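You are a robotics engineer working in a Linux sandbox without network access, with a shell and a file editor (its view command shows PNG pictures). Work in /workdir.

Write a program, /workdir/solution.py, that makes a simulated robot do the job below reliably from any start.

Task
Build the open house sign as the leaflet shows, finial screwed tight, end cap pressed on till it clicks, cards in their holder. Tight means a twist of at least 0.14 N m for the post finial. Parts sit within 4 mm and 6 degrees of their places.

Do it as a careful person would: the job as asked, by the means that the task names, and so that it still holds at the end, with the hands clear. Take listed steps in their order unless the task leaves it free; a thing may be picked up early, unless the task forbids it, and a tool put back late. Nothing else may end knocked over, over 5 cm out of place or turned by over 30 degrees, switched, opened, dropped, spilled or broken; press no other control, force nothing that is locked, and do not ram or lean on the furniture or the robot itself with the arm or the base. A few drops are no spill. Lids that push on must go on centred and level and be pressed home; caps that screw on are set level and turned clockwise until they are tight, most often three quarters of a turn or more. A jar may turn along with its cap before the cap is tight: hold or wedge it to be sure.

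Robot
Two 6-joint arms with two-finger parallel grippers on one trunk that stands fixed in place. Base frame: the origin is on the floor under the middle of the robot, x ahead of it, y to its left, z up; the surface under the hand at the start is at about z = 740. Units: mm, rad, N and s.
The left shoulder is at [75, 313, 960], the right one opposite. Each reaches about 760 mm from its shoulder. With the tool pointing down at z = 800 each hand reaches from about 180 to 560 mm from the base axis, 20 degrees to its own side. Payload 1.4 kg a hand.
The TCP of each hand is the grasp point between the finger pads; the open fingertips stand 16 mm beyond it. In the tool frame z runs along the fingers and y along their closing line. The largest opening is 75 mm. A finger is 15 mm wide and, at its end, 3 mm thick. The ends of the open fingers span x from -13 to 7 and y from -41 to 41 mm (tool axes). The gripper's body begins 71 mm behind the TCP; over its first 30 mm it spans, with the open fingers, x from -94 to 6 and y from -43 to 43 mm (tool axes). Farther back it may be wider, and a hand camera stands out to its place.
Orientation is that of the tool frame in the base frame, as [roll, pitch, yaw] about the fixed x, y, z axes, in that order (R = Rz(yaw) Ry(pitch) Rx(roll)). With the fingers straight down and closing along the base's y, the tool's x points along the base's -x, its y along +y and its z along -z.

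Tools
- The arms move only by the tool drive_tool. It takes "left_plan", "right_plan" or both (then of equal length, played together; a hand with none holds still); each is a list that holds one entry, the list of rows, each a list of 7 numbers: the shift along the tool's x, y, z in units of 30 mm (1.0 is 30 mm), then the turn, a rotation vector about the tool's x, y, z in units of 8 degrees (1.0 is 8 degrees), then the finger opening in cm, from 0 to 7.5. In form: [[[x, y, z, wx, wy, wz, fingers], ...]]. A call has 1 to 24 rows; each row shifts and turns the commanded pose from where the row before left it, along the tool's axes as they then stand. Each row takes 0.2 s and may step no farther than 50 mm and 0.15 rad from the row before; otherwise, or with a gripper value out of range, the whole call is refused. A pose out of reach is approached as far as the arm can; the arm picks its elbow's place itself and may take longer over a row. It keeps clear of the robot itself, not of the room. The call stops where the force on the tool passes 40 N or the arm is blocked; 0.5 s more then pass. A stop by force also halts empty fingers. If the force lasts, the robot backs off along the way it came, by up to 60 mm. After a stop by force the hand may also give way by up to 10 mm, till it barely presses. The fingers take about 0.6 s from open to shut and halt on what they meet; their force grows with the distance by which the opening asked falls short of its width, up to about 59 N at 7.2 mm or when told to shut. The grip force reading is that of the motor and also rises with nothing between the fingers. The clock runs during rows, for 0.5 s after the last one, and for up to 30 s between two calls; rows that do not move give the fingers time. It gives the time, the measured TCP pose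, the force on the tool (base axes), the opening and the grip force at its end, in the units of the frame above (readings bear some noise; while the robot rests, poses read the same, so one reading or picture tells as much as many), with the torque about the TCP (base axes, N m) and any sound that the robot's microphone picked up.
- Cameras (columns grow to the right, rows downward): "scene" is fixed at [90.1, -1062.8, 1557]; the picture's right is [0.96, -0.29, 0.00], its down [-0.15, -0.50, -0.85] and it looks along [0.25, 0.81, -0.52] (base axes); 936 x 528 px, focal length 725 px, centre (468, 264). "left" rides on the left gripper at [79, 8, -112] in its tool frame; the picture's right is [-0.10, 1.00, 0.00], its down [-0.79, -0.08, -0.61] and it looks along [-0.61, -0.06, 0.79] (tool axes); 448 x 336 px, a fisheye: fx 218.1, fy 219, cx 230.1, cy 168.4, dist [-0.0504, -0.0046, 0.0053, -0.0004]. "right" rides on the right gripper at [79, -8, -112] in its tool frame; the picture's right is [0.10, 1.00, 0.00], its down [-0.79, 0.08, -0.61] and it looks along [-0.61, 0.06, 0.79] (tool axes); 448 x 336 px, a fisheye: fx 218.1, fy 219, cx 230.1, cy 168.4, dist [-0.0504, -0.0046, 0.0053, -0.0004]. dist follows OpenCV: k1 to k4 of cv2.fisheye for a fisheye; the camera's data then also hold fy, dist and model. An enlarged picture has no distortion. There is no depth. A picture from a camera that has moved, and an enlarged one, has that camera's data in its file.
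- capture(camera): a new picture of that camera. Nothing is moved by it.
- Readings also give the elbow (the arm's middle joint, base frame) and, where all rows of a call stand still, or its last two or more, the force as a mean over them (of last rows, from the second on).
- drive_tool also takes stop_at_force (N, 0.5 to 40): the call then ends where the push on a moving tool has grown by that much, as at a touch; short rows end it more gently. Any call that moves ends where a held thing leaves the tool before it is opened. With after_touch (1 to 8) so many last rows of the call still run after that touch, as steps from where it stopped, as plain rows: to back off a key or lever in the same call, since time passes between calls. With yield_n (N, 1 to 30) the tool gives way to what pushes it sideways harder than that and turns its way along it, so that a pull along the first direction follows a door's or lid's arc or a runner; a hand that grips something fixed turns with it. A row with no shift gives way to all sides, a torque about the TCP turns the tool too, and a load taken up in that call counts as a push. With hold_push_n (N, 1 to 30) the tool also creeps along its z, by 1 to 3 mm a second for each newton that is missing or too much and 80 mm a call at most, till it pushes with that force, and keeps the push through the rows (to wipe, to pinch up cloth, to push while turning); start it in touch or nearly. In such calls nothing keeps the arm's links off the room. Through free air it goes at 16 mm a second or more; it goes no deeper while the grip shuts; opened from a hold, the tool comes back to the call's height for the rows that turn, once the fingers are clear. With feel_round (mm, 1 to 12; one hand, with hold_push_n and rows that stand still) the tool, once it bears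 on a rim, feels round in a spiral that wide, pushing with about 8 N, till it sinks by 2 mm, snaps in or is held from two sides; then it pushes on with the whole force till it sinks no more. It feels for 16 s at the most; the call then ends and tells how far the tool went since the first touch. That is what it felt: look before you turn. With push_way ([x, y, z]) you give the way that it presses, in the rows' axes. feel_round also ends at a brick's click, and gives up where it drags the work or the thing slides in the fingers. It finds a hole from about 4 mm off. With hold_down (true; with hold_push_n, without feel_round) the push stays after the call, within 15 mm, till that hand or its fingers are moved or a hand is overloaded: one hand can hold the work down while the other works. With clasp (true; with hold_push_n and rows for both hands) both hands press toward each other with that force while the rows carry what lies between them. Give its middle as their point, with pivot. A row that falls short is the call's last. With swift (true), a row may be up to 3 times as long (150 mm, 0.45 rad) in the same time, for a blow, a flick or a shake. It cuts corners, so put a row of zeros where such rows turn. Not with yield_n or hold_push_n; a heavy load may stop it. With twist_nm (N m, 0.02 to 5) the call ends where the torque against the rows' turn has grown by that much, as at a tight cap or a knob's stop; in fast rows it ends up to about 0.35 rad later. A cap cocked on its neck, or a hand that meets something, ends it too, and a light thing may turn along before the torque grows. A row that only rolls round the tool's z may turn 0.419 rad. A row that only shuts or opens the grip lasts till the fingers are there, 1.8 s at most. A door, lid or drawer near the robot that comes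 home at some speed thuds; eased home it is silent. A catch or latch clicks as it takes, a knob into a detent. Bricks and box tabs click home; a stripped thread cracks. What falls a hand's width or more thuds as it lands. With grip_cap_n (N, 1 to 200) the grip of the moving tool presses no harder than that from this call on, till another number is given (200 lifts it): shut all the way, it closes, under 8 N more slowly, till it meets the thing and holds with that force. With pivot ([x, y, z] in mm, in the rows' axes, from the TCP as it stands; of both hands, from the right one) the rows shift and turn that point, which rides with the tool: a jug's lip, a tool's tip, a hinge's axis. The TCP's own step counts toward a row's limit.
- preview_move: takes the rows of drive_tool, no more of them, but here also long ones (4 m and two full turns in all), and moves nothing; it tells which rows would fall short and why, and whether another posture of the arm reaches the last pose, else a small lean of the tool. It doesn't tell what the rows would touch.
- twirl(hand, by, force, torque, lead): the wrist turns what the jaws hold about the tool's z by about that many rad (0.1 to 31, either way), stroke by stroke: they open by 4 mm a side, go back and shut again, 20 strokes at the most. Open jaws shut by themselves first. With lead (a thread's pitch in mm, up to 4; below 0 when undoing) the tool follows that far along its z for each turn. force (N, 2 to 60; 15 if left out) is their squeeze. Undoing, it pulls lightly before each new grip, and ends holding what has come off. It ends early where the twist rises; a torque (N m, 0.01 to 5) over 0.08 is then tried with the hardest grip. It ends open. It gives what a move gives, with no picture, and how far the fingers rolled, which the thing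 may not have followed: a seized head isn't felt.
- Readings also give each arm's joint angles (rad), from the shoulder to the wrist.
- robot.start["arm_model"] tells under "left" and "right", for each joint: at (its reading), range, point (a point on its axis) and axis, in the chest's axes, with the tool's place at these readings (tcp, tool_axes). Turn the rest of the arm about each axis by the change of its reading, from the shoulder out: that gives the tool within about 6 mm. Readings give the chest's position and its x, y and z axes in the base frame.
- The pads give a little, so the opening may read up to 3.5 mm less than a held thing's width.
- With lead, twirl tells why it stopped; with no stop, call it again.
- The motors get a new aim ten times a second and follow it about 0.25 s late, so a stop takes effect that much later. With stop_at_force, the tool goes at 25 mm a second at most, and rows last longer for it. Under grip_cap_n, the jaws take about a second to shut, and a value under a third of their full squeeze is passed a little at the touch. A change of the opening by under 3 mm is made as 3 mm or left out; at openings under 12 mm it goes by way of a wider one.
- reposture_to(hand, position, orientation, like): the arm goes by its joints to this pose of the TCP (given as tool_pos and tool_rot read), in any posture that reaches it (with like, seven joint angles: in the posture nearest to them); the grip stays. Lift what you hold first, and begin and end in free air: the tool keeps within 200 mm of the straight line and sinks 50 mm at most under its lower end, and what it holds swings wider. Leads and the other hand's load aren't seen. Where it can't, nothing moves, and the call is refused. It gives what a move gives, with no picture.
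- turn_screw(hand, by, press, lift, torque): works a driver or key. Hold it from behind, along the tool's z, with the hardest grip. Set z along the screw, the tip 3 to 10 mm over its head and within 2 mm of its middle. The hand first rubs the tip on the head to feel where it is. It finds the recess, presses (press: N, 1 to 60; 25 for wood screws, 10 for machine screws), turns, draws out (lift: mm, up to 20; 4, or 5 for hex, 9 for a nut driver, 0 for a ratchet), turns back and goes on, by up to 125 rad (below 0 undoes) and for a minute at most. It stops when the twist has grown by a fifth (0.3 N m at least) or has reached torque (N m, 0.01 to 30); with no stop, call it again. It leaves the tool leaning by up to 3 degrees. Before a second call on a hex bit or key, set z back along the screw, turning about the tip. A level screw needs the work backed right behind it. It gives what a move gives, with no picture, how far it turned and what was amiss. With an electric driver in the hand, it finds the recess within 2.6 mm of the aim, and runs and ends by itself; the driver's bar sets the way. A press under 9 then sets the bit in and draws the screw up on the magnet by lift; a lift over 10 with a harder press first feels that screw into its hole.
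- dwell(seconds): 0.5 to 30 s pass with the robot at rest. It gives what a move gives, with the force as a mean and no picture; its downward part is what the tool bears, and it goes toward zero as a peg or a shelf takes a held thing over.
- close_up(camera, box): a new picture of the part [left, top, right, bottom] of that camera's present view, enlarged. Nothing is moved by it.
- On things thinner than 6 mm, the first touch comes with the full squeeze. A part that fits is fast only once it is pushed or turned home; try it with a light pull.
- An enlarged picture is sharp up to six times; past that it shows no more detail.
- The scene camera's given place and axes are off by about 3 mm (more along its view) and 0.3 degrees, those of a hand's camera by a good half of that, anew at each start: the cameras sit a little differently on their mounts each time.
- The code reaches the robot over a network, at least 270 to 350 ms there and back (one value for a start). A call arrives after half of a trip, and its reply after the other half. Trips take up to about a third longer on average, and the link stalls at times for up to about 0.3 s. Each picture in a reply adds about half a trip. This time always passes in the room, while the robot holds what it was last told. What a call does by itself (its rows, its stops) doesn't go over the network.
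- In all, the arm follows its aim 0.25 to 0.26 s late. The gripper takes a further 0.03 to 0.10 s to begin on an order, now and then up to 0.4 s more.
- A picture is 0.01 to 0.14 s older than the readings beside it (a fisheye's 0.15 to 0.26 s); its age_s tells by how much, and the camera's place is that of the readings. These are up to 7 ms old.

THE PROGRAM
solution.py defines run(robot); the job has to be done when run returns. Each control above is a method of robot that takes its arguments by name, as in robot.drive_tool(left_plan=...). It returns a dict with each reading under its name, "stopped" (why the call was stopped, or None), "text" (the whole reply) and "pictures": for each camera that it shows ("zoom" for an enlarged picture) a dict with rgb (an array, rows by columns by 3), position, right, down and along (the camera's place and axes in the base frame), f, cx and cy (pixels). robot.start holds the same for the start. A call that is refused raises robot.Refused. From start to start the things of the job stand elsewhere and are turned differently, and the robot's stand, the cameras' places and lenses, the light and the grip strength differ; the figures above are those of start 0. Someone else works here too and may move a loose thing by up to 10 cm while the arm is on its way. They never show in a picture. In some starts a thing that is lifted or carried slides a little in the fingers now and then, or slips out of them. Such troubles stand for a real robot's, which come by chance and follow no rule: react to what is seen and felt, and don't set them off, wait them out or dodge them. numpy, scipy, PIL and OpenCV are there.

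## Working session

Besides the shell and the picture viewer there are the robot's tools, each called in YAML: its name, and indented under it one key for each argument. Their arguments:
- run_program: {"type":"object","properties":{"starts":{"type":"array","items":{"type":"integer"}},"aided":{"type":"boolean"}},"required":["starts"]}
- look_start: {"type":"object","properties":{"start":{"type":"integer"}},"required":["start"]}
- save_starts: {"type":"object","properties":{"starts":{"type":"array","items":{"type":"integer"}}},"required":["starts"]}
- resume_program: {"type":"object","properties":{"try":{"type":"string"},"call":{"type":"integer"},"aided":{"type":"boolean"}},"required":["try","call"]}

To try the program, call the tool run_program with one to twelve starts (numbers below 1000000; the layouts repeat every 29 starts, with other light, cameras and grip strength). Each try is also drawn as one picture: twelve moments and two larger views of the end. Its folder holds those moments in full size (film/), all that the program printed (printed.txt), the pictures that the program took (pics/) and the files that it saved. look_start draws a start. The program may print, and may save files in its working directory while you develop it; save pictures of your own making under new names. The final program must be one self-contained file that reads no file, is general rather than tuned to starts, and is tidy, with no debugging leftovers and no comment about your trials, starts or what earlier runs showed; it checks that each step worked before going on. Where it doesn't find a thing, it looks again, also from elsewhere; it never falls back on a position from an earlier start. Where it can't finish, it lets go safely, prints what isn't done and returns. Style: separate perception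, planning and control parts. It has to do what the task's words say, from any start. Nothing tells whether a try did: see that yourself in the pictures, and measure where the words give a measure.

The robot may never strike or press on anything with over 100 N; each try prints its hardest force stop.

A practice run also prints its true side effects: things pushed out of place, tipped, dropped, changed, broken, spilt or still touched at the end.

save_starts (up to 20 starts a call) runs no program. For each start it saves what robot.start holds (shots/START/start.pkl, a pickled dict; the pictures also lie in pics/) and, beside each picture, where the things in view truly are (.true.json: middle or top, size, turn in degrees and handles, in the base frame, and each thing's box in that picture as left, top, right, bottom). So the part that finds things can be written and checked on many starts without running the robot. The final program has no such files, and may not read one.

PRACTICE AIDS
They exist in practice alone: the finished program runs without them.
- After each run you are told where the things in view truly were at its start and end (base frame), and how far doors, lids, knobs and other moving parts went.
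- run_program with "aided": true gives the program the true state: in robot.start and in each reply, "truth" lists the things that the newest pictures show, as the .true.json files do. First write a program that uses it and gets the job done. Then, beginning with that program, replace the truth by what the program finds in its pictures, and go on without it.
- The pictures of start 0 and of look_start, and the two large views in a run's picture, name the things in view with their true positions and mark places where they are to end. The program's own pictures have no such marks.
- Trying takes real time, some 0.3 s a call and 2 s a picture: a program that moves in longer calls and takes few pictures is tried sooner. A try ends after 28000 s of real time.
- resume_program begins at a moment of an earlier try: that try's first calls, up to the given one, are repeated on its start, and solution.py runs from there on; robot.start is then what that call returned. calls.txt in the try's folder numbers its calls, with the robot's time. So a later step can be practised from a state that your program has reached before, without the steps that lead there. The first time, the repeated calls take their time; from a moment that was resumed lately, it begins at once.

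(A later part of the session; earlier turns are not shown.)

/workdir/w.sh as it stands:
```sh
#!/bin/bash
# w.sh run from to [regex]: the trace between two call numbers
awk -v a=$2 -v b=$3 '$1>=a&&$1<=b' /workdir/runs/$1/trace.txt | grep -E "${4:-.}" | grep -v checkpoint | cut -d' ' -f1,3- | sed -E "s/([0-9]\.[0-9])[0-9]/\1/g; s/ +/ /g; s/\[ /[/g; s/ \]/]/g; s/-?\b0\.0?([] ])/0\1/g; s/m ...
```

```bash
cd /workdir && ls runs | tail -30 && wc -l src/* && cat src/70_job.py
```

```text
054_start38
054_start42
054_start44
054_start47
054_start48
054_start51
054_start56
054_start74
054_start96
055_start200
055_start201
055_start202
055_start203
055_start204
055_start205
055_start206
055_start207
055_start208
055_start209
055_start210
055_start211
mock10
mock13
mock14
mock16
mock17
mock21
mock22
mock28
mock9
   133 src/00_head.py
   206 src/10_shape.py
   162 src/15_parts.py
   161 src/20_kin.py
   217 src/30_view.py
   246 src/35_belief.py
    80 src/37_find.py
   255 src/38_eyes.py
    78 src/50_space.py
   114 src/52_path.py
   563 src/55_grasp.py
   273 src/60_hands.py
   856 src/70_job.py
  3344 total
# ======================================================================================
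# The job
# ======================================================================================

SOUGHT = ("base", "rack", "leaflet", "panel", "rider", "holder", "arm", "post", "cards", "finial", "cap", "peg")
MISHAPS = (Trouble, ArithmeticError, LookupError, ValueError)  # what a step may raise when things aren't as believed
ATTEMPTS, MOVES = 7, 8  # for one step, and for one attempt
SHIFTING = ("arm", "panel", "rider")  # the parts that a shake of the sign may move in their seats
NEIGHBOURS = (("post", "peg", "finial"), ("holder", "cards"), ("arm", "panel", "cap", "rider"))  # those seen at one look
THREAD, PITCH, MOST_TURNS = 6.0, 1.0, 16  # the finial's thread: its length, its pitch, and the turns allowed for it
MOST_BEND = 0.37  # rad: a joint that trails its aim by much more counts as blocked
DRAG = 5.0  # N: somewhat less than it takes to slide the base
TWIST = 0.2  # N m: well over the 0.14 asked for, and well under what turns the base


class Worker:
    """Fetches parts and brings them to their seats."""

    def __init__(self, robot):
        self.belief = RobotBelief(robot.start)
        self.eyes, self.hands = Eyes(robot, self.belief), Hands(robot, self.belief)
        self.reseats, self.tight, self.upset, self.last_goal = dict.fromkeys(STEPS, 0), False, False, None
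        self.base_home = None  # where the base belongs, while it is slid aside
        self.trail = {side: [] for side in SIDES}  # joint angles by which a hand gets back into free air

    # ---- how far the sign has got

    @property
    def built(self):
        return [name for name in ("base", *STEPS) if self.belief.hangs_on(name, "base")]

    def off_seat(self, name):
        """How far a part is short of its seat, how far beside its way in, and how far turned."""
        part = PARTS[name]
        at = inv(self.belief[part.host]) @ self.belief[name]
        shift = apply(at, part.shape.middle) - apply(part.seat, part.shape.middle)
        turn = swing(at[:3, 2], part.seat[:3, 2]) if part.round else rotvec((inv(part.seat) @ at @ part.turns)[:, :3, :3])
        return -shift @ part.way, norm(np.cross(shift, part.way)), np.min(norm(turn))

    def is_engaged(self, name):
        """Whether a part stands free and well on its way in."""
        if not {name, PARTS[name].host} <= {*self.belief.local} or self.belief.parent[name] in SIDES:
            return False
        short, aside, turn = self.off_seat(name)
        return abs(short) < min(0.7 * PARTS[name].travel, 45) and aside < 8 and turn < 12 * DEG

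    def sits(self, name):
        """Whether a part is in its seat; at first it has to be well within the 4 mm allowed."""
        if not self.is_engaged(name):
            return False
        if name in ("cap", "finial"):
            return name == "finial" or self.hands.clicked
        if name == "arm" and self.sits("peg"):  # which locks it
            return True
        short, aside, _ = self.off_seat(name)
        if name != "panel":  # all others have a stop
            short = max(short, 0)
        if name in ("arm", "peg"):  # their holes leave no room beside the way
            aside = 0
        return np.hypot(short, 0.7 * aside) < min(2.5 + 0.3 * self.reseats[name], 3.4)

    def is_done(self, name):
        return name in self.built and self.sits(name) and (name != "finial" or self.tight)

    # ---- getting about

    def obstacles(self, side):
        load = self.belief.load(side)
        return surroundings(self.belief.poses(), load and load[0]) + self.belief.bodies(OTHER[side])

    def go_if_free(self, side, goal):
        """Takes an arm to a posture. False, with nothing moved, if no free way is found."""
        belief, space = self.belief, Space(self.obstacles(side))
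        arm, gap, load = belief.arms[side], max(belief.gap[side], self.hands.opening[side]), belief.load(side)
        if Space(belief.bodies(OTHER[side])).of_arm(arm, goal[None], gap, load)[0] < 0:
            return False
        if path := find_path(arm, space, gap, load, belief.q[side], goal):
            self.trail[side] = np.vstack([joint_line(*leg, 40) for leg in zip([belief.q[side], *path], path)])
            self.hands.go(side, path, pace=0.8 if load else 1.0)
            self.trail[side] = path[-1:]
        return bool(path)

    def park(self, side):
        return np.abs(self.belief.q[side] - PARKED[side]).max() < 0.1 or self.go_if_free(side, PARKED[side])

    def retreat(self, side):
        trail, self.trail[side] = self.trail[side], []
        if len(trail):
            for q in trail[norm(trail - self.belief.q[side]).argmin()::-1][:3]:
                self.hands.reach(side, self.belief.arms[side].tool(q), step=6)

    def travel(self, side, goal):
        """Takes an arm to a posture; empty hands that bar the way are parked first."""
        self.last_goal = side, goal
        for idle in ((), (OTHER[side],), (side, OTHER[side])):
            for each in idle:
                if not self.belief.load(each):
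                    self.park(each)
            if self.go_if_free(side, goal):
                return
        raise Trouble(f"the {side} arm finds no free way")

    def make_room(self, side, tools):
        """Parks the other arm if it is near poses that this hand is to take."""
        q = self.belief.arms[side].solve(np.array(tools))[0]
        if Space(self.belief.bodies(OTHER[side])).of_arm(self.belief.arms[side], q, WIDEST).min() < AMPLE:
            self.travel(OTHER[side], PARKED[OTHER[side]])

    # ---- looking

    def allow_play(self, kept=0.6):
        for name in self.built[1:]:
            self.belief.fade(name, kept, PLAY[name])
        if "post" in self.built:  # it can only rock in its socket, and is home by the time that it carries the arm
            seat, rock = PARTS["post"].seat, np.array([1, 1, 1.5 if "arm" in self.built else 44, 2 * DEG, 2 * DEG, 2 * DEG])
            self.belief.local["post"] = seat @ screw(np.clip(unscrew(inv(seat) @ self.belief.local["post"]), -rock, rock))

    def check_sign(self, views, strict=True):
        """Corrects the belief by what views show of the sign. True if they show it."""
        self.allow_play(0.95)
        base = self.belief["base"]
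        sighting = self.eyes.best_fit(views, self.built, [on_table(base, mm, mm / 3) for mm in (0.2, 5, 15)])
        sighting = self.eyes.recalibrated(sighting, views, self.built)
        if sighting.merit > Eyes.SEEN:
            self.belief.adopt(sighting.belief)
        elif strict and sighting.expected > 120 and sighting.found < 0.25:
            raise Trouble("the sign isn't where it was")
        return sighting.merit > Eyes.SEEN

    def survey(self, wanted, rounds=1):
        """Looks the table over from one pair of lookouts after another, till the wanted parts are found."""
        unsure, missed = [name for name in SOUGHT if self.belief.parent.get(name) is None], {*wanted} & {*self.belief.slots}
        for k in range(6):
            waiting = [(side, LOOKOUTS[side][order[k % 3]]) for side, order in zip(SIDES, ((0, 1, 2), (1, 0, 2)))
                       if not self.belief.load(side)]
            for side, lookout in waiting * 2:
                self.hands.opening[side] = WIDEST
                if np.abs(self.belief.q[side] - lookout).max() > 0.1 and not self.go_if_free(side, lookout):
                    self.park(side)
            views = [self.eyes.overview(camera) for camera in ("scene", *SIDES)]
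            known = "base" in self.belief.local
            if "base" in unsure and (known and self.check_sign(views, strict=False)
                                     or self.eyes.find("base", views if known or k > 1 else views[:1], surely=k < 3)):
                unsure.remove("base")
            if "base" not in unsure:
                for view in views[1:]:
                    self.check_sign([view], strict=False)
                if "bench" not in self.belief.local:
                    self.belief.put("bench", self.belief["base"], spread(0, 0))
                for name in set(self.belief.poses()) - {*unsure, *self.built, "bench", "leaflet"}:
                    self.eyes.follow(views, [name], [spread(0, 0)])
                unsure = [name for name in unsure if not self.eyes.find(name, views, name in wanted, surely=name in missed and k < 2)]
            trace("UNSURE", k, unsure)
            if k >= rounds - 1 and not {"base", *wanted} & {*unsure}:
                break
        return unsure

    def check_lying(self, name, camera):
        """Corrects the pose of a loose part; if it is hidden from all cameras, it is taken to have stayed."""
        shape, at = PARTS[name].shape, self.belief[name]
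        views = [self.eyes.whole(camera)] + self.eyes.close(camera, apply(at, shape.middle), min(shape.radius, 60) + 15)
        self.check_sign(views)
        doubts = [on_table(at, mm, degrees, tilt, shape.middle) for mm, degrees, tilt in ((0.5, 0.5, 0), (6, 8, 1), (13, 15, 1))]
        if (seen := self.eyes.follow(views, [name], doubts)) is None:
            seen = self.eyes.follow(self.eyes.close_ups(name, at), [name], doubts)
        if seen is False and not self.eyes.shows_faintly(views, name, doubts[0]):
            raise Trouble(f"the {name} isn't where it should lie")
        self.check_marks(name, views)

    def check_marks(self, name, views):
        if self.eyes.is_misread(name, views):
            raise Trouble(f"the {name} is another way round than it seemed")

    def has_lost(self, name, side):
        return self.belief.gap[side] < min(width for _, _, width, _ in PARTS[name].pinches) - 3.6

    def check_held(self, name, side, views, may_slide=False):
        """Corrects the pose of a part in a hand, and makes sure that it is still about as it was taken."""
        if self.has_lost(name, side):
            raise Trouble(f"the {name} has slipped out of the hand")
        held, names = self.belief.local[name], [name, *self.built]
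        sighting = self.eyes.near_pinch(name, held, views, [(0.5, 1), (3, 5), (8, 15)])
        if sighting.merit < Eyes.SEEN and sighting.found < Eyes.RECOGNISED and sighting.expected > 40:
            slid = self.eyes.search_hand(name, views)
            trace("SEARCHED", name, sighting.merit, slid.merit, unscrew(slid.belief.local[name] @ inv(held)) / (1, 1, 1, DEG, DEG, DEG))
            if slid.merit > max(sighting.merit + 0.1, Eyes.SEEN) and slid.found * slid.expected > sighting.found * sighting.expected:
                sighting = slid
        if seen := sighting.merit > (0.25 if is_same_place(name, sighting.belief.local[name], held, 6, 10) else 0.3):
            self.belief.adopt(sighting.belief)
        if 0 < sighting.merit < Eyes.RECOGNISED:
            together = fit(self.belief, views, names)
            if (better := self.eyes.recalibrated(together, views, names)) is not together:
                self.belief.adopt(better.belief)
            elif not seen and sighting.expected > 80:
                raise Trouble(f"the {name} isn't seen in the hand as it was taken")
        if not may_slide and not is_same_place(name, self.belief.local[name], held, 15, 20):
            raise Trouble(f"the {name} has slid in the hand")
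        self.check_marks(name, views)

    def look_at_held(self, name, side, may_slide=True):
        shape = PARTS[name].shape
        middle = apply(self.belief[name], shape.middle)
        views = [self.eyes.whole(side), *self.eyes.close(side, self.belief[side][:3, 3], shape.radius + 20)]
        for camera in ("scene", OTHER[side]):
            if self.eyes.in_sight(camera, apply(self.belief[name], part_skin(name)), name) > 0.3:
                views += self.eyes.close(camera, middle, shape.radius + 20)
        self.check_sign(views)
        self.check_held(name, side, views, may_slide)

    # ---- taking

    def close_on(self, name, side, grasp):
        width = grasp.widths[0]
        gap = self.hands.grip(side, 0, 200 if name != "cards" else 25 if width < 20 else 10)
        trace("gap", gap, width)
        if not width - 4 < gap < width + 2.5:
            raise Trouble(f"the fingers shut to {gap:.0f} mm on the {name}")
        held = self.belief.relative(name, side)[0]
        pinch = apply(held, grasp.tools[0][:3, 3])
        held = shifted(turned(held, swing(held[:3, :3] @ grasp.tools[0][:3, 1], Y), pinch), -pinch[1] * Y)
        back = adjoint(inv(held))
        self.belief.put(name, held, back @ spread(1.5, (1.5, 2, 1.5)) @ back.T, side)

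    def come_up(self, name, move, look):
        """Brings the open fingers round a part; look checks where the part is."""
        side = move.side
        self.belief.reframe(name, move.part)
        on_part = inv(self.belief[name]) @ move.part @ move.grasp.tools[0]

        def tool_at(depth):
            return self.belief[name] @ on_part @ pose(depth * Z)

        roomy = Space(self.obstacles(side)).of_hand(tool_at(-APPROACH)[None], 50)[0] > 8
        self.hands.opening[side] = max(move.gap, 50 * roomy)
        self.travel(side, self.hands.joints_for(side, tool_at(-APPROACH)))
        look()
        self.hands.opening[side] = move.gap
        if Space(surroundings(self.belief.poses(), name)).of_hand(tool_at(0)[None], move.gap)[0] < -4:
            raise Trouble(f"the {name} has moved to where the hand has no room")
        glide = Glide(self.hands, side, side, tool_at)
        glide.home_in(10 - APPROACH, 2.5, tries=2)
        glide.steer_to(-16)
        glide.steer_to(-6)
        look()
        glide.home_in(0, 1.0, tries=3)

    def take(self, name, move):
        side, tool = move.side, move.part @ move.grasp.tools[0]
        self.make_room(side, [tool, tool @ pose(-APPROACH * Z)])
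        self.come_up(name, move, functools.partial(self.check_lying, name, side))
        self.close_on(name, side, move.grasp)
        lifts = LIFT * np.outer((1, 2, 3), Z)
        free = Space(self.obstacles(side)).clearance(shifted(self.belief[name], lifts), part_skin(name)) > 0
        self.hands.reach(side, shifted(self.belief[side], lifts[free.argmax()]), step=6)
        self.trail[side] = []
        self.look_at_held(name, side)
        trace("held", unscrew(self.belief.local[name] @ move.grasp.tools[0]) / (1, 1, 1, DEG, DEG, DEG))

    def come_up_to_sign(self, move):
        def look():
< truncated lines 306-607 >
...eseats[name] += 1
        move = plan_regrasp(name, {side: arm for side, arm in belief.arms.items() if not belief.load(side)}, belief.poses())
        trace("MOVE", name, "reseat", move.side, move.cost, *np.divide(self.off_seat(name), (1, 1, DEG)))
        if np.isfinite(move.cost):
            tools = move.part @ move.grasp.tools @ pose(np.outer((0, -APPROACH), Z))
            self.make_room(move.side, tools)
            self.watch(move.side, tools[0, :3, 3] + 30 * circle(5), tools, Z)
        self.come_up_to_sign(move)
        self.close_on(name, move.side, move.grasp)
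        belief.reframe(name, belief[PARTS[name].host] @ PARTS[name].seat)
        glide = Glide(self.hands, move.side, name, functools.partial(self.on_way_in, name), PARTS[name].noses[-1])
        self.seat(name, glide, glide.hold)

    def press_on(self, name, glide, goal):
        """Presses a part on till it clicks, while the other hand holds the post and pushes back."""
        belief, hands, side, other = self.belief, self.hands, glide.side, OTHER[glide.side]
        glide.relax()
        self.hold_sign(plan_brace({other: belief.arms[other]}, belief.poses(), glide.point, glide.way))
        hands.grip(side, 0)
        at_ease = dict(hands.aim)
        bends = {side: glide.push(1), other: -hands.bends(other, belief[other][:3, 3]) @ glide.way}
        for force in (8, 16, *range(22, 70, 5)):
            forces = {hand: np.minimum(np.linspace(force - 4, force, 4), MOST_BEND / np.abs(bends[hand]).max()) for hand in SIDES}
            hands.drive({hand: at_ease[hand] + np.outer(forces[hand], bends[hand]) for hand in SIDES})
            trace("cap", force, glide.depth, glide.miss(glide.depth), [hands.reply[f"{hand}_contact_force"] for hand in SIDES])
            if hands.clicked or max(norm(hands.reply[f"{hand}_contact_force"]) for hand in SIDES) > 34:
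                break
        hands.relax(*SIDES)
        self.allow_play()
        self.look_at_joint(name, glide, pressing=True)
        self.let_go(other)
        if not hands.clicked:
            raise Trouble(f"the {name} doesn't click")

    def set_on(self, name, glide, goal):
        """Sets a part down on the start of its thread."""
        self.push_home(name, glide, goal - THREAD)

    def tighten(self, name):
        """Turns a part clockwise, stroke by stroke, till it is down on its host and withstands the twist.

        It breaks off if something falls, or if the strokes shake the panel out of its place.
        """
        belief, hands, part = self.belief, self.hands, PARTS[name]
        move, stroke = plan_stroke(name, belief.arms, belief.poses())
        if not stroke:
            raise Trouble(f"no hand can turn the {name}")
        side, angles = move.side, np.linspace(0, stroke, int(stroke / (7 * DEG)) + 2)
        trace("stroke", side, move.cost, stroke / DEG, move.grasp.tools[0][2])
        turns = (inv(belief[part.host] @ part.seat) @ move.part)[:3, :3] @ axis_turns(2, -angles)

        def height():
            return (belief.local[name] - part.seat)[2, 3]

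        def tools():
            return belief[part.host] @ part.seat @ pose(height() * Z, turns) @ move.grasp.tools[0]

        def track():
            """The joints for a stroke that keeps the post leaning as it does, so that it won't fall back when let go."""
            lean = belief["base"][:3, 0]
            give = belief.arms[side].compliance(hands.joints_for(side, tools()), belief[name][:3, 3]) @ lean
            return hands.joints_for(side, shifted(tools(), np.linspace(0.4, 1, len(angles))[:, None] * (0.7 * lean + 0.6 * give)))

        def look():
            self.allow_play()
            belief.loosen(name, spread((0, 0, 0.5), 0))
            self.check_sign(self.views_of(belief[name][:3, 3], side) + self.eyes.close_ups("panel", belief["panel"], 1))
            trace("height", height(), [f"{self.off_seat(each)[0]:.1f}" for each in SHIFTING if each in self.built], sign_truth())

        self.park(OTHER[side])
        self.watch(side, belief[name][:3, 3] + 25 * circle(5), [*tools()[::4], *tools()[::4] @ pose(-APPROACH * Z)], Z)
        self.come_up(name, move, look)
        for order in (1, -1):  # an idle stroke shows how the arm errs along it
            hands.go(side, track()[::order])
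            look()
        withstood, panel_sat, hands.thudded = 0, self.sits("panel"), False
        for count in range(1, int(MOST_TURNS * 2 * np.pi / stroke)):
            nearly_down = height() < 1.3 * PITCH
            squeeze, pace, twist = (19, 0.3, TWIST) if nearly_down else (14, 1, 3 * TWIST)
            hands.grip(side, 0, squeeze)
            q = track()
            stop = hands.drive({side: q[1:] + hands.lead(side, np.diff(q, axis=0))}, pace, twist_nm=twist)
            reached = norm(q - belief.q[side]).argmin()
            withstood = withstood + 1 if nearly_down and "torque" in stop and angles[reached] < 35 * DEG else 0
            trace("turn", count, angles[reached] / DEG, withstood, stop[25:60])
            self.tight = withstood == 3
            if self.tight:
                return self.let_go(side)
            hands.grip(side, move.gap)
            hands.go(side, q[reached::-1])
            belief.local[name] = shifted(belief.local[name], -PITCH * angles[reached] / (2 * np.pi) * Z * (not nearly_down))
            if count % 3 == 0:
                look()
                if hands.thudded or panel_sat and not withstood and abs(self.off_seat("panel")[0]) > 3:
                    return self.let_go(side)
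        raise Trouble(f"the {name} doesn't get tight")

    # ---- the course of the job

    def routes(self, name, slack=0.0):
        return Routes(name, self.belief.arms, self.belief.poses(), slack=slack)

    def grasp_in(self, side):
        return Grasps(inv(self.belief.load(side)[1])[None], np.array([self.belief.gap[side] + 1]), np.zeros(1))

    def plan_move(self, name, routes_with, may_sidestep=True):
        """The next move along routes, if need be with narrower margins, or one that makes a rash take surer."""
        side = self.belief.parent[name]
        for slack in (0.0, 2.0):
            routes = routes_with(slack)
            move = routes.next_move(side, self.grasp_in(side)) if side else routes.first_move()
            if np.isfinite(move.cost):
                break
        if side and np.isinf(move.cost):
            move = routes.any_set_down(side, self.grasp_in(side))
        elif not side and move.risk > RASH:
            move = routes.eased(move, self.built if may_sidestep else ())
        trace("MOVE", name, move.kind, side or move.side, move.cost, move.risk, slack or "", "staging" * isinstance(routes, Staging))
        return move

    def make_move(self, name, move):
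        if not np.isfinite(move.cost):
            raise Trouble(f"no way is found to bring the {name} to its place")
        if side := self.belief.parent[name]:
            {"place": self.place, "hand over": self.hand_over, "set down": self.set_down}[move.kind](name, side, move)
        else:
            {"take": self.take, "shove": self.shove, "sidestep": self.sidestep}[move.kind](name, move)
        checkpoint(self, name + " " + move.kind)

    def free_hands_for(self, name):
        for side in SIDES:
            if self.belief.load(side) and self.belief.parent[name] != side:
                self.lay_down(side)

    def install(self, name):
        """Does one step of the leaflet."""
        for _ in range(MOVES):
            if not self.is_engaged(name) and name in self.belief.parent.values():
                raise Trouble(f"the {name} is out of its seat, with other parts on it")
            if self.belief.parent[name] not in SIDES:
                self.belief.hang(name, PARTS[name].host if self.is_engaged(name) else None)
            if self.is_engaged(name) and name not in self.belief.parent.values():
                self.belief.reframe(name, self.belief[PARTS[name].host] @ PARTS[name].seat)
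            if self.sits(name):
                break
            if self.is_engaged(name):
                self.reseat(name)
            else:
                self.free_hands_for(name)
                self.make_move(name, self.plan_move(name, functools.partial(self.routes, name)))
        else:
            raise Trouble(f"the {name} doesn't get to its place")
        trace("PLACED", name, *np.divide(self.off_seat(name), (1, 1, DEG)))
        if name == "finial":
            self.tighten(name)
        if name not in ("arm", "panel", "holder"):
            self.review(*{"finial": ("peg", "finial"), "cards": STEPS}.get(name, ()))
        checkpoint(self, name + " installed")

    def stage(self, name, base, may_sidestep=True):
        """Moves a part to a better spot if the sign would shut it in, or the base run into it on its way to a pose."""
        def later(slack):
            poses = self.belief.poses()
            return Routes(name, self.belief.arms, foreseen(poses, base, name), surroundings(poses, name), slack)

        def staging(slack):
            return Staging(later(slack), self.belief.poses())

        for _ in range(MOVES):
            may_stay = not self.belief.parent[name] and name not in in_way_of_base(self.belief.poses(), base, self.built)
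            wait = later(0).first_move() if may_stay else Move("take", np.inf)
            if wait.cost < 18 or wait.risk < RASH and wait.cost < staging(0).first_move().cost + 4:
                return
            self.free_hands_for(name)
            move = self.plan_move(name, staging, may_sidestep)
            if np.isinf(move.cost) or move.kind == "take" and move.cost + 4 > wait.cost and self.base_home is None:
                return
            self.make_move(name, move)
            if move.kind == "set down":
                return

    def come_clear(self):
        """Gets both hands into free air, the empty one first."""
        for side in sorted(SIDES, key=lambda each: bool(self.belief.load(each))):
            load = self.belief.load(side)
            if load and self.has_lost(load[0], side):
                self.belief.forget(load[0])
            elif not load and self.belief.gap[side] > self.hands.opening[side] + 3:
                self.let_go(side)
            self.retreat(side)

    def attempt(self, action, name, *arguments):
        """Does something with a part, after a mishap first looking round. True if nothing has gone wrong."""
        try:
            if self.upset or not {"base", name} <= {*self.belief.local}:
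                self.come_clear()
                if missing := {"base", name} & {*self.survey([name])}:
                    raise Trouble(f"the {missing.pop()} isn't found")
                if (side := self.belief.parent[name]) in SIDES:
                    with contextlib.suppress(*MISHAPS):
                        self.look_at_held(name, side)
            self.upset = False
            action(name, *arguments)
        except MISHAPS as trouble:
            trace("TROUBLE", "CRASH " * (type(trouble) is not Trouble) + str(trouble))
            trace("WHERE", *[f.name for f in traceback.extract_tb(trouble.__traceback__)][1:])
            checkpoint(self, "trouble")
            print(f"At the {name}: {trouble}.")
            self.upset = True
            if self.last_goal:
                self.belief.arms[self.last_goal[0]].shunned.append(self.last_goal[1])
        else:
            for arm in self.belief.arms.values():
                arm.shunned.clear()
        self.last_goal = None
        return not self.upset

    def complete(self, name):
        """Does a step, and puts right what comes undone of the earlier ones meanwhile. True if the step is done."""
        attempts = {**dict.fromkeys(STEPS[:STEPS.index(name)], 3), name: ATTEMPTS}
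        while undone := [each for each, left in attempts.items() if left and not self.is_done(each)]:
            attempts[undone[0]] -= 1
            if not self.attempt(self.install, undone[0]):
                with contextlib.suppress(*MISHAPS):
                    self.come_clear()
                    self.review(undone[0])
                    holding = self.belief.parent.get(undone[0])
                    if holding in SIDES and PARTS[undone[0]].steady and attempts[undone[0]] % 2:
                        self.lay_down(holding)
        return self.is_done(name)

    def bring_near(self, name, goal):
        for _ in range(2):
            if not alike(goal, self.belief[name], 6, 1.8) and not is_handy(self.belief.arms, self.belief.poses()):
                self.slide_base(goal)

    def restore_base(self):
        for _ in range(3):
            if self.base_home is not None:
                self.attempt(self.slide_back, "base")

    def clear_the_way(self, base):
        for name in STEPS[2:]:
            if PARTS[name].steady and name in self.belief.local:
                any(self.attempt(self.stage, name, base) for _ in range(3))
        self.restore_base()

    def begin(self):
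        """Takes the hands out of the way and finds the parts."""
        with contextlib.suppress(*MISHAPS):
            for side in SIDES:
                self.hands.renew_aim(side)
            for side in SIDES:
                self.park(side)
            self.survey(SOUGHT, 3)
        trace("SURVEYED", [n + off_truth(n, T)[3:] for n, T in self.belief.poses().items()])
        checkpoint(self, "surveyed")

    def build(self):
        """Goes through the leaflet's steps in their order, till one can't be done."""
        if not any(self.attempt(lambda name: None, "base") for _ in range(3)):
            return
        base = plan_base(self.belief.arms, self.belief.poses())
        stays = alike(base, self.belief["base"], 0.1, 0.1)
        trace("BASE", difference(base, self.belief["base"])[[0, 1, 5]] / (1, 1, DEG))
        for name in STEPS:
            if name not in DEV.get("todo", STEPS) or self.is_done(name): continue
            if name in ("post", "arm", "peg"):
                self.clear_the_way(self.belief["base"] if stays else base)
            if name == "peg":
                any(self.attempt(self.bring_near, "base", base) for _ in range(2))
            done = self.complete(name)
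            self.restore_base()
            if not (done and self.complete(name)):
                return

    def stand_down(self):
        """Lays down whatever is still held, and takes the hands away."""
        with contextlib.suppress(*MISHAPS):
            self.come_clear()
        for side in sorted(SIDES, key=lambda each: bool(self.belief.load(each))):
            with contextlib.suppress(*MISHAPS):
                if self.belief.load(side):
                    self.lay_down(side)
            with contextlib.suppress(*MISHAPS):
                self.travel(side, PARKED[side])


def run(robot):
    worker = Worker(robot)
    worker.begin()
    worker.build()
    worker.stand_down()
    undone = [name for name in STEPS if not worker.is_done(name)]
    print(f"Not done: {', '.join(undone)}." if undone else "The sign is built.")
```

```bash
cd /workdir && ./w.sh 055_start203 640 675 | cut -c1-260
```

```text
643 turn 5 100.0 0 
647 turn 6 100.0 0 
654 #221 base+++++++ n1623 f60 w52 1.4mm 0.3deg
654 height 4.8 [0.0 0.8 -0.0] true po+1.0 ar+0 pa+0.8 ri+1.5z929
656 turn 7 100.0 0 
660 turn 8 100.0 0 
664 TEXT drive_tool heard: thud
664 turn 9 100.0 0 
671 #222 base+++++++ n1673 f53 w50 0.4mm 0.1deg
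671 height 4.0 [2.4 3.0 -0.1] true po+1.0 ar+3.0 pa+1.8
```

```bash
cd /workdir && sed -n 300,612p src/70_job.py
```

```text
        glide.press_to(1, 1.5)
        glide.relax()
        lying = shifted(move.part, (self.belief[name] - move.part)[:3, 3] * (1, 1, 0))
        self.belief.put(name, lying, on_table(lying, 2, 3, 0.5))
        self.let_go(side)
        self.check_lying(name, side)

    def lay_down(self, side):
        name = self.belief.load(side)[0]
        move = self.routes(name).any_set_down(side, self.grasp_in(side))
        if not np.isfinite(move.cost):
            raise Trouble(f"the {name} can't be laid down")
        self.set_down(name, side, move)

    def shove(self, name, move):
        side, way = move.side, unit(move.step)
        start = shifted(move.tool, -RUN_UP * way)
        self.make_room(side, [start])
        self.travel(side, self.hands.joints_for(side, shifted(start, APPROACH * Z)))
        on_part = inv(self.belief[name]) @ start
        self.check_lying(name, side)
        self.hands.grip(side, 0)
        Glide(self.hands, side, side, lambda depth: shifted(self.belief[name] @ on_part, -depth * Z)).home_in(0, 2, tries=2)
        self.hands.reach(side, shifted(self.belief[name] @ on_part, RUN_UP * way + move.step), step=4)
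        self.hands.reach(side, shifted(self.belief[side], APPROACH * Z - RUN_UP * way))
        self.belief.put(name, move.part, on_table(move.part, 6, 12, 0.5))
        self.survey([name])

    def slide_base(self, goal):
        """Slides the base to a goal; each pull adds what is seen to be left undone by the arm's bending."""
        belief, hands = self.belief, self.hands
        move = plan_slide(belief.arms, belief.poses(), goal, self.built)
        if not np.isfinite(move.cost) or in_way_of_base(belief.poses(), goal, self.built):
            raise Trouble("the base can't be slid")
        side = move.side
        self.park(OTHER[side])
        self.hold_sign(move)
        asked, hold = belief["base"], belief.relative(side, "base")[0]
        step = difference(goal @ hold, asked @ hold)[:3]
        for count in range(-int(norm(step) / 40), 10):
            rest, before, hand = difference(goal, belief["base"]), asked, belief[side]
            asked = nudged(asked, 0.8 * rest / max(norm(rest[:3]) / 40, 1))
            track = np.array([between(before, asked, k / 8) for k in range(1, 9)])
            lead = hands.droop[side] + hands.bends(side, hand[:3, 3]) @ unit(step) * DRAG
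            hands.drive({side: hands.joints_for(side, track @ hold) + lead}, pace=0.12)
            belief.local["base"] = nudged(belief["base"], difference(belief[side] @ inv(hold), hand @ inv(hold)) * (1, 1, 0, 0, 0, 0.7))
            belief.loosen("base", on_table(belief["base"], 4, 3))
            self.allow_play()
            self.check_sign(self.eyes.close("scene", belief["base"][:3, 3], 150))
            trace("slide", difference(goal, belief["base"])[[0, 1, 5]] / (1, 1, DEG), difference(goal, belief[side] @ inv(hold)) / (1, 1, 1, DEG, DEG, DEG), hands.reply[f"{side}_contact_force"], hands.reply[f"{side}_torque"], belief.gap[side], off_truth("base", belief["base"]))
            if alike(goal, belief["base"], 4 + count / 2, 1 + count / 4):
                break
        hands.relax(side)
        crept = (inv(hold) @ belief.relative(side, "base")[0])[2, 3]
        self.let_go(side, APPROACH + np.clip(crept + 5, 0, 30))
        belief.loosen("base", on_table(belief["base"], 2, 1))
        self.survey([])
        if not alike(goal, belief["base"], 15, 6):
            raise Trouble("the base hasn't gone where it should")

    def sidestep(self, name, move):
        for each in sorted(in_way_of_base(self.belief.poses(), move.part, self.built)):
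            self.stage(each, move.part, may_sidestep=False)
        if self.base_home is None:
            self.base_home = self.belief["base"]
        self.slide_base(move.part)

    def slide_back(self, name):
        self.slide_base(self.base_home)
        self.base_home = None
        self.review()

    # ---- placing

    def watch(self, side, spots, tools, way):
        """Brings the other hand's camera to see spots from across this hand's line of sight."""
        belief, other, arm = self.belief, OTHER[side], self.belief.arms[side]
        if belief.load(other):
            return
        sweep = [body for q in arm.solve(np.array(tools))[0] for body in arm.bodies(q, belief.gap[side] + OPEN_TO_LEAVE)]
        own = unit(belief[f"{side} camera"][:3, 3] - spots.mean(0))
        blind = unit(own - way * (own @ way))
        options = viewpoints(belief, other, spots, self.obstacles(other), self.obstacles(other) + sweep,
                             lambda ways: -1.5 * (ways @ blind) ** 2 - (ways @ own) ** 2 + 2 * np.minimum(ways[:, 2], 0.55))
        self.hands.opening[other] = WIDEST
        any(self.go_if_free(other, q) for q in options[:4])

    def views_of(self, spot, side, radius=60):
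        views = [view for camera in (side, OTHER[side]) for view in (self.eyes.whole(camera), *self.eyes.close(camera, spot, radius))]
        if self.eyes.in_sight("scene", spot + 25 * circle(8)) > 0.4:
            views += self.eyes.close("scene", spot, radius + 20)
        return views

    def look_at_joint(self, name, glide, pressing=False):
        self.belief.loosen(glide.side, pressing * spread(1.5, 0.6))
        views = self.views_of(glide.point, glide.side)
        self.check_sign(views)
        self.check_held(name, glide.side, views)
        trace("seen", glide.depth, glide.miss(glide.depth), difference(self.belief[name], glide.pose_at(0) @ glide.askew)[3:] / DEG)

    def look_under_load(self, name, glide):
        """How deep a part is seen to be, and how far beside its way, while the arm bends under a push."""
        unbent = self.belief.local[glide.side]
        self.allow_play()
        self.look_at_joint(name, glide, pressing=True)
        self.allow_play()
        seen = glide.depth, glide.aside
        self.belief.local[glide.side] = unbent
        self.belief.loosen(glide.side, spread(0.5, 0.15))
        return seen

    def free_corners(self, name, glide):
        """The corners of a part's nose with which there is room to lead."""
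        if PARTS[name].corner is None:
            return []
        belief, side, options = self.belief, glide.side, glide.corners()
        tools = np.array([glide.leaning(corner) for corner in options]) @ inv(belief.local[name])
        costs = sweep_costs(belief.arms[side], Space(self.obstacles(side)), belief.gap[side],
                            [(glide.pose_at(depth) @ tools, 0) for depth in (-STANDOFF, 3)], slack=2.0)
        return list(itertools.compress(options, np.isfinite(costs)))

    def enter(self, name, glide, mouth):
        """Gets a part's nose into the mouth that lies at the given depth, and gives the hold that it had just before."""
        part, leads = PARTS[name], [] if mouth else self.free_corners(name, glide)
        enough, leads = mouth + part.bite, [*leads[:2], None, *leads[2:]]
        for attempt, corner in zip(range(8), itertools.cycle(leads)):
            if not mouth:
                glide.line_up(-STANDOFF, pose() if corner is None else glide.leaning(corner))
            glide.steer_to(mouth - 11)
            glide.steer_to(mouth - 8)
            self.look_at_joint(name, glide)
            hold = glide.hold
            glide.steer_to(mouth - 5)
            glide.home_in(mouth - 2.5, 0.6 if corner is None else 1.2)
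            if corner is None:
                glide.press_to(mouth + 3, 1)
            else:
                glide.edge_in(corner, min(10, part.travel + 2))
            if glide.depth < enough + 3:
                glide.asked = glide.depth - 2
                glide.press_to(min(glide.depth + 3, part.travel + 1), 2.5 + attempt / 5, 1 + attempt / 8)
            depth, aside = self.look_under_load(name, glide)
            centred = name == "holder" and aside < 1  # in its shallow seat, this tells more than its depth
            if depth > enough - 1.3 * centred and aside < 4.5:
                trace("ENTERED", name, attempt)
                return hold
            glide.back_to(mouth - STANDOFF)
        raise Trouble(f"the {name} doesn't go in")

    def push_home(self, name, glide, goal):
        """Pushes a part as deep as the goal; harder, and with a wiggle, only where it sticks.

        An aim far ahead of a stuck part cocks it, so each new push starts from a little behind it. One
        that stays stuck well down in an upright way is left to its weight.
        """
        efforts, level, reached = [(2.5, 0), (3.5, 1), (4.5, 1.5), (5, 2), (6, 1.5), (6, 2.5), (7.5, 2)], 0, glide.depth
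        while level < len(efforts):
            before, reached = reached, glide.press_to(min(reached + 12, goal + 1), *efforts[level])
            if not glide.asked - 2 < reached < goal - 1:
                reached = self.look_under_load(name, glide)[0]
                stuck = reached < before + 3
                if reached > goal - 1.2 - level / 6 or stuck and level and glide.way[2] < -0.9 and reached > 16:
                    return glide.relax()
                glide.asked, level = reached - 5, level + int(stuck)
        raise Trouble(f"the {name} doesn't go home")

    def slide_home(self, name, glide, goal):
        """Slides a part that has no stop to the goal, from either side."""
        if glide.depth < goal - 14:
            self.push_home(name, glide, goal - 9)
        for count in range(7):
            miss = goal - self.look_under_load(name, glide)[0]
            if abs(miss) < 0.7 + 0.1 * count:
                break
            glide.press_to(glide.asked + 0.8 * miss, 0, count // 4)
        glide.relax()

    def on_way_in(self, name, depth):
        part = PARTS[name]
        return self.belief[part.host] @ shifted(part.seat, (depth - part.travel) * part.way + part.lift * Z)

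    def place(self, name, side, move):
        part, belief = PARTS[name], self.belief
        belief.reframe(name, belief[name] @ inv(move.part) @ belief[part.host] @ part.seat)
        way, goal = belief[part.host][:3, :3] @ part.way, part.travel - part.spare
        tools = [self.on_way_in(name, depth) @ inv(belief.local[name]) for depth in (-STANDOFF, goal / 2, goal)]
        tools.append(tools[-1] @ pose(-APPROACH * Z))
        self.make_room(side, tools)
        self.travel(side, self.hands.joints_for(side, tools[0]))
        mouth = apply(belief[part.host] @ part.seat, part.noses[0]) - way * (part.travel + 4)
        self.watch(side, mouth + 12 * circle(5) @ rot(swing(Z, way)).T, tools, way)
        checkpoint(self, name + " lined up")
        glide = Glide(self.hands, side, name, functools.partial(self.on_way_in, name), part.noses[0])
        self.look_at_joint(name, glide)
        if not np.isfinite(self.routes(name).places(side, self.grasp_in(side), slack=3.5)[0].cost):
            raise Trouble(f"the {name} has turned too far in the hand")
        for glide.nose in np.array(part.noses, float):
            mouth = norm(glide.nose - part.noses[0])
            for station in (mouth / 2.5, mouth - STANDOFF) if mouth else ():
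                self.push_home(name, glide, station)
            hold = self.enter(name, glide, mouth)
        self.seat(name, glide, hold, 0.73 * goal)

    def seat(self, name, glide, hold, safe_depth=-np.inf):
        """Brings a part that has entered home in a given hold, lets go of it and looks whether it stays.

        If it sticks, it is kept in the hand unless it is past the safe depth or has clicked on.
        """
        def leave():
            trace("released at", *np.divide(self.off_seat(name), (1, 1, DEG)))
            snapped = name == "cap" and self.hands.clicked
            short = 0 if part.spare or snapped else part.travel - glide.depth
            self.belief.put(name, shifted(part.seat, -short * part.way), PLAY[name] if snapped else spread(2, 1), part.host)

        part, bring = PARTS[name], {"panel": self.slide_home, "cap": self.press_on, "finial": self.set_on}
        glide.entry = hold
        try:
            bring.get(name, self.push_home)(name, glide, part.travel - part.spare)
        except Trouble:
            if self.hands.clicked if name == "cap" else glide.depth > safe_depth:
                leave()
            raise
        leave()
        self.let_go(glide.side)
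        self.check_marks(name, self.inspect([name], (None, glide.side, OTHER[glide.side])))

    def inspect(self, names, resting_hands=(*SIDES, "left")):
        """Looks for parts on the sign, from one viewpoint after another, and gives the last views.

        What isn't seen there has to be sought, unless it carries other parts.
        """
        self.allow_play()
        for side in resting_hands:
            middles = np.array([apply(self.belief[name], PARTS[name].shape.middle) for name in names])
            if side:
                self.watch(side, (middles[:, None] + 20 * (circle(5) + Z)).reshape(-1, 3), [self.belief[side]], Z)
            views = self.views_of(middles.mean(0), "left", np.clip(max(PARTS[name].shape.radius for name in names), 60, 110))
            self.check_sign(views)
            for name in names:
                if name != "finial" and self.off_seat(name)[0] > 5:
                    self.eyes.consider(views, name, PARTS[name].seat)
            slides = {name: np.abs(PARTS[name].way @ PARTS[name].seat[:3, :3]) * PARTS[name].travel / 12 for name in names}
            names = [name for name in names if not self.eyes.follow(views, [name], [PLAY[name], spread(4 + slides[name], 3)])]
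            trace("SIGN", {name: f"{self.off_seat(name)[0]:.1f}/{self.off_seat(name)[1]:.1f}" for name in slides}, sign_truth())
            if not names:
                break
        for name in names[::-1]:
            if name not in self.belief.parent.values():
                self.belief.hang(name, None)
                raise Trouble(f"the {name} isn't seen on the sign")
        return views

    def review(self, *more):
        """Looks at the parts that may have shifted, and at more; at all of them if something was heard to fall."""
        wanted, self.hands.thudded = STEPS if self.hands.thudded else SHIFTING + more, False
        for group in NEIGHBOURS:
            if names := [name for name in group if name in self.built and name in wanted]:
                self.inspect(names)

    def reseat(self, name):
        """Takes hold again of a part that is off its seat."""
        belief = self.belief
        self.reseats[name] += 1
        move = plan_regrasp(name, {side: arm for side, arm in belief.arms.items() if not belief.load(side)}, belief.poses())
        trace("MOVE", name, "reseat", move.side, move.cost, *np.divide(self.off_seat(name), (1, 1, DEG)))
        if np.isfinite(move.cost):
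            tools = move.part @ move.grasp.tools @ pose(np.outer((0, -APPROACH), Z))
            self.make_room(move.side, tools)
            self.watch(move.side, tools[0, :3, 3] + 30 * circle(5), tools, Z)
        self.come_up_to_sign(move)
        self.close_on(name, move.side, move.grasp)
        belief.reframe(name, belief[PARTS[name].host] @ PARTS[name].seat)
        glide = Glide(self.hands, move.side, name, functools.partial(self.on_way_in, name), PARTS[name].noses[-1])
        self.seat(name, glide, glide.hold)

    def press_on(self, name, glide, goal):
        """Presses a part on till it clicks, while the other hand holds the post and pushes back."""
        belief, hands, side, other = self.belief, self.hands, glide.side, OTHER[glide.side]
        glide.relax()
        self.hold_sign(plan_brace({other: belief.arms[other]}, belief.poses(), glide.point, glide.way))
        hands.grip(side, 0)
        at_ease = dict(hands.aim)
        bends = {side: glide.push(1), other: -hands.bends(other, belief[other][:3, 3]) @ glide.way}
        for force in (8, 16, *range(22, 70, 5)):
            forces = {hand: np.minimum(np.linspace(force - 4, force, 4), MOST_BEND / np.abs(bends[hand]).max()) for hand in SIDES}
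            hands.drive({hand: at_ease[hand] + np.outer(forces[hand], bends[hand]) for hand in SIDES})
            trace("cap", force, glide.depth, glide.miss(glide.depth), [hands.reply[f"{hand}_contact_force"] for hand in SIDES])
            if hands.clicked or max(norm(hands.reply[f"{hand}_contact_force"]) for hand in SIDES) > 34:
                break
        hands.relax(*SIDES)
        self.allow_play()
        self.look_at_joint(name, glide, pressing=True)
        self.let_go(other)
        if not hands.clicked:
            raise Trouble(f"the {name} doesn't click")

    def set_on(self, name, glide, goal):
        """Sets a part down on the start of its thread."""
        self.push_home(name, glide, goal - THREAD)

    def tighten(self, name):
        """Turns a part clockwise, stroke by stroke, till it is down on its host and withstands the twist.

        It breaks off if something falls, or if the strokes shake the panel out of its place.
        """
        belief, hands, part = self.belief, self.hands, PARTS[name]
        move, stroke = plan_stroke(name, belief.arms, belief.poses())
        if not stroke:
            raise Trouble(f"no hand can turn the {name}")
        side, angles = move.side, np.linspace(0, stroke, int(stroke / (7 * DEG)) + 2)
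        trace("stroke", side, move.cost, stroke / DEG, move.grasp.tools[0][2])
        turns = (inv(belief[part.host] @ part.seat) @ move.part)[:3, :3] @ axis_turns(2, -angles)
```

```bash
cd /workdir && sed -n 650,672p runs/055_start203/calls.txt | cut -c1-300; ls runs/055_start203 | head -50; ls runs/055_start203/pics | wc -l
```

```text
650 987.2 s capture
651 987.7 s close_up
652 988.2 s capture
653 988.7 s close_up
654 989.2 s close_up
655 993.2 s drive_tool
656 997.2 s drive_tool
657 998.9 s drive_tool
658 1003.3 s drive_tool
659 1005.8 s drive_tool
660 1009.8 s drive_tool
661 1011.9 s drive_tool
662 1016.3 s drive_tool
663 1018.9 s drive_tool
664 1023.1 s drive_tool
665 1024.8 s drive_tool
666 1029.2 s drive_tool
667 1029.6 s capture
668 1030.1 s close_up
669 1030.6 s capture
670 1031.1 s close_up
671 1031.6 s close_up
672 1036.6 s drive_tool
calls.txt
case_138.pkl
case_207.pkl
case_322.pkl
case_414.pkl
case_46.pkl
case_88.pkl
cp_1007.pkl
cp_1028.pkl
cp_1047.pkl
cp_105.pkl
cp_1065.pkl
cp_1083.pkl
cp_1101.pkl
cp_1133.pkl
cp_1146.pkl
cp_1161.pkl
cp_1163.pkl
cp_119.pkl
cp_1194.pkl
cp_121.pkl
cp_1214.pkl
cp_1232.pkl
cp_1249.pkl
cp_1266.pkl
cp_1283.pkl
cp_1316.pkl
cp_1329.pkl
cp_1344.pkl
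cp_1348.pkl
cp_1378.pkl
cp_1393.pkl
cp_1411.pkl
cp_1427.pkl
cp_155.pkl
cp_168.pkl
cp_181.pkl
cp_195.pkl
cp_197.pkl
cp_231.pkl
cp_236.pkl
cp_250.pkl
cp_270.pkl
cp_272.pkl
cp_365.pkl
cp_382.pkl
cp_386.pkl
cp_438.pkl
cp_444.pkl
cp_460.pkl
1660
```

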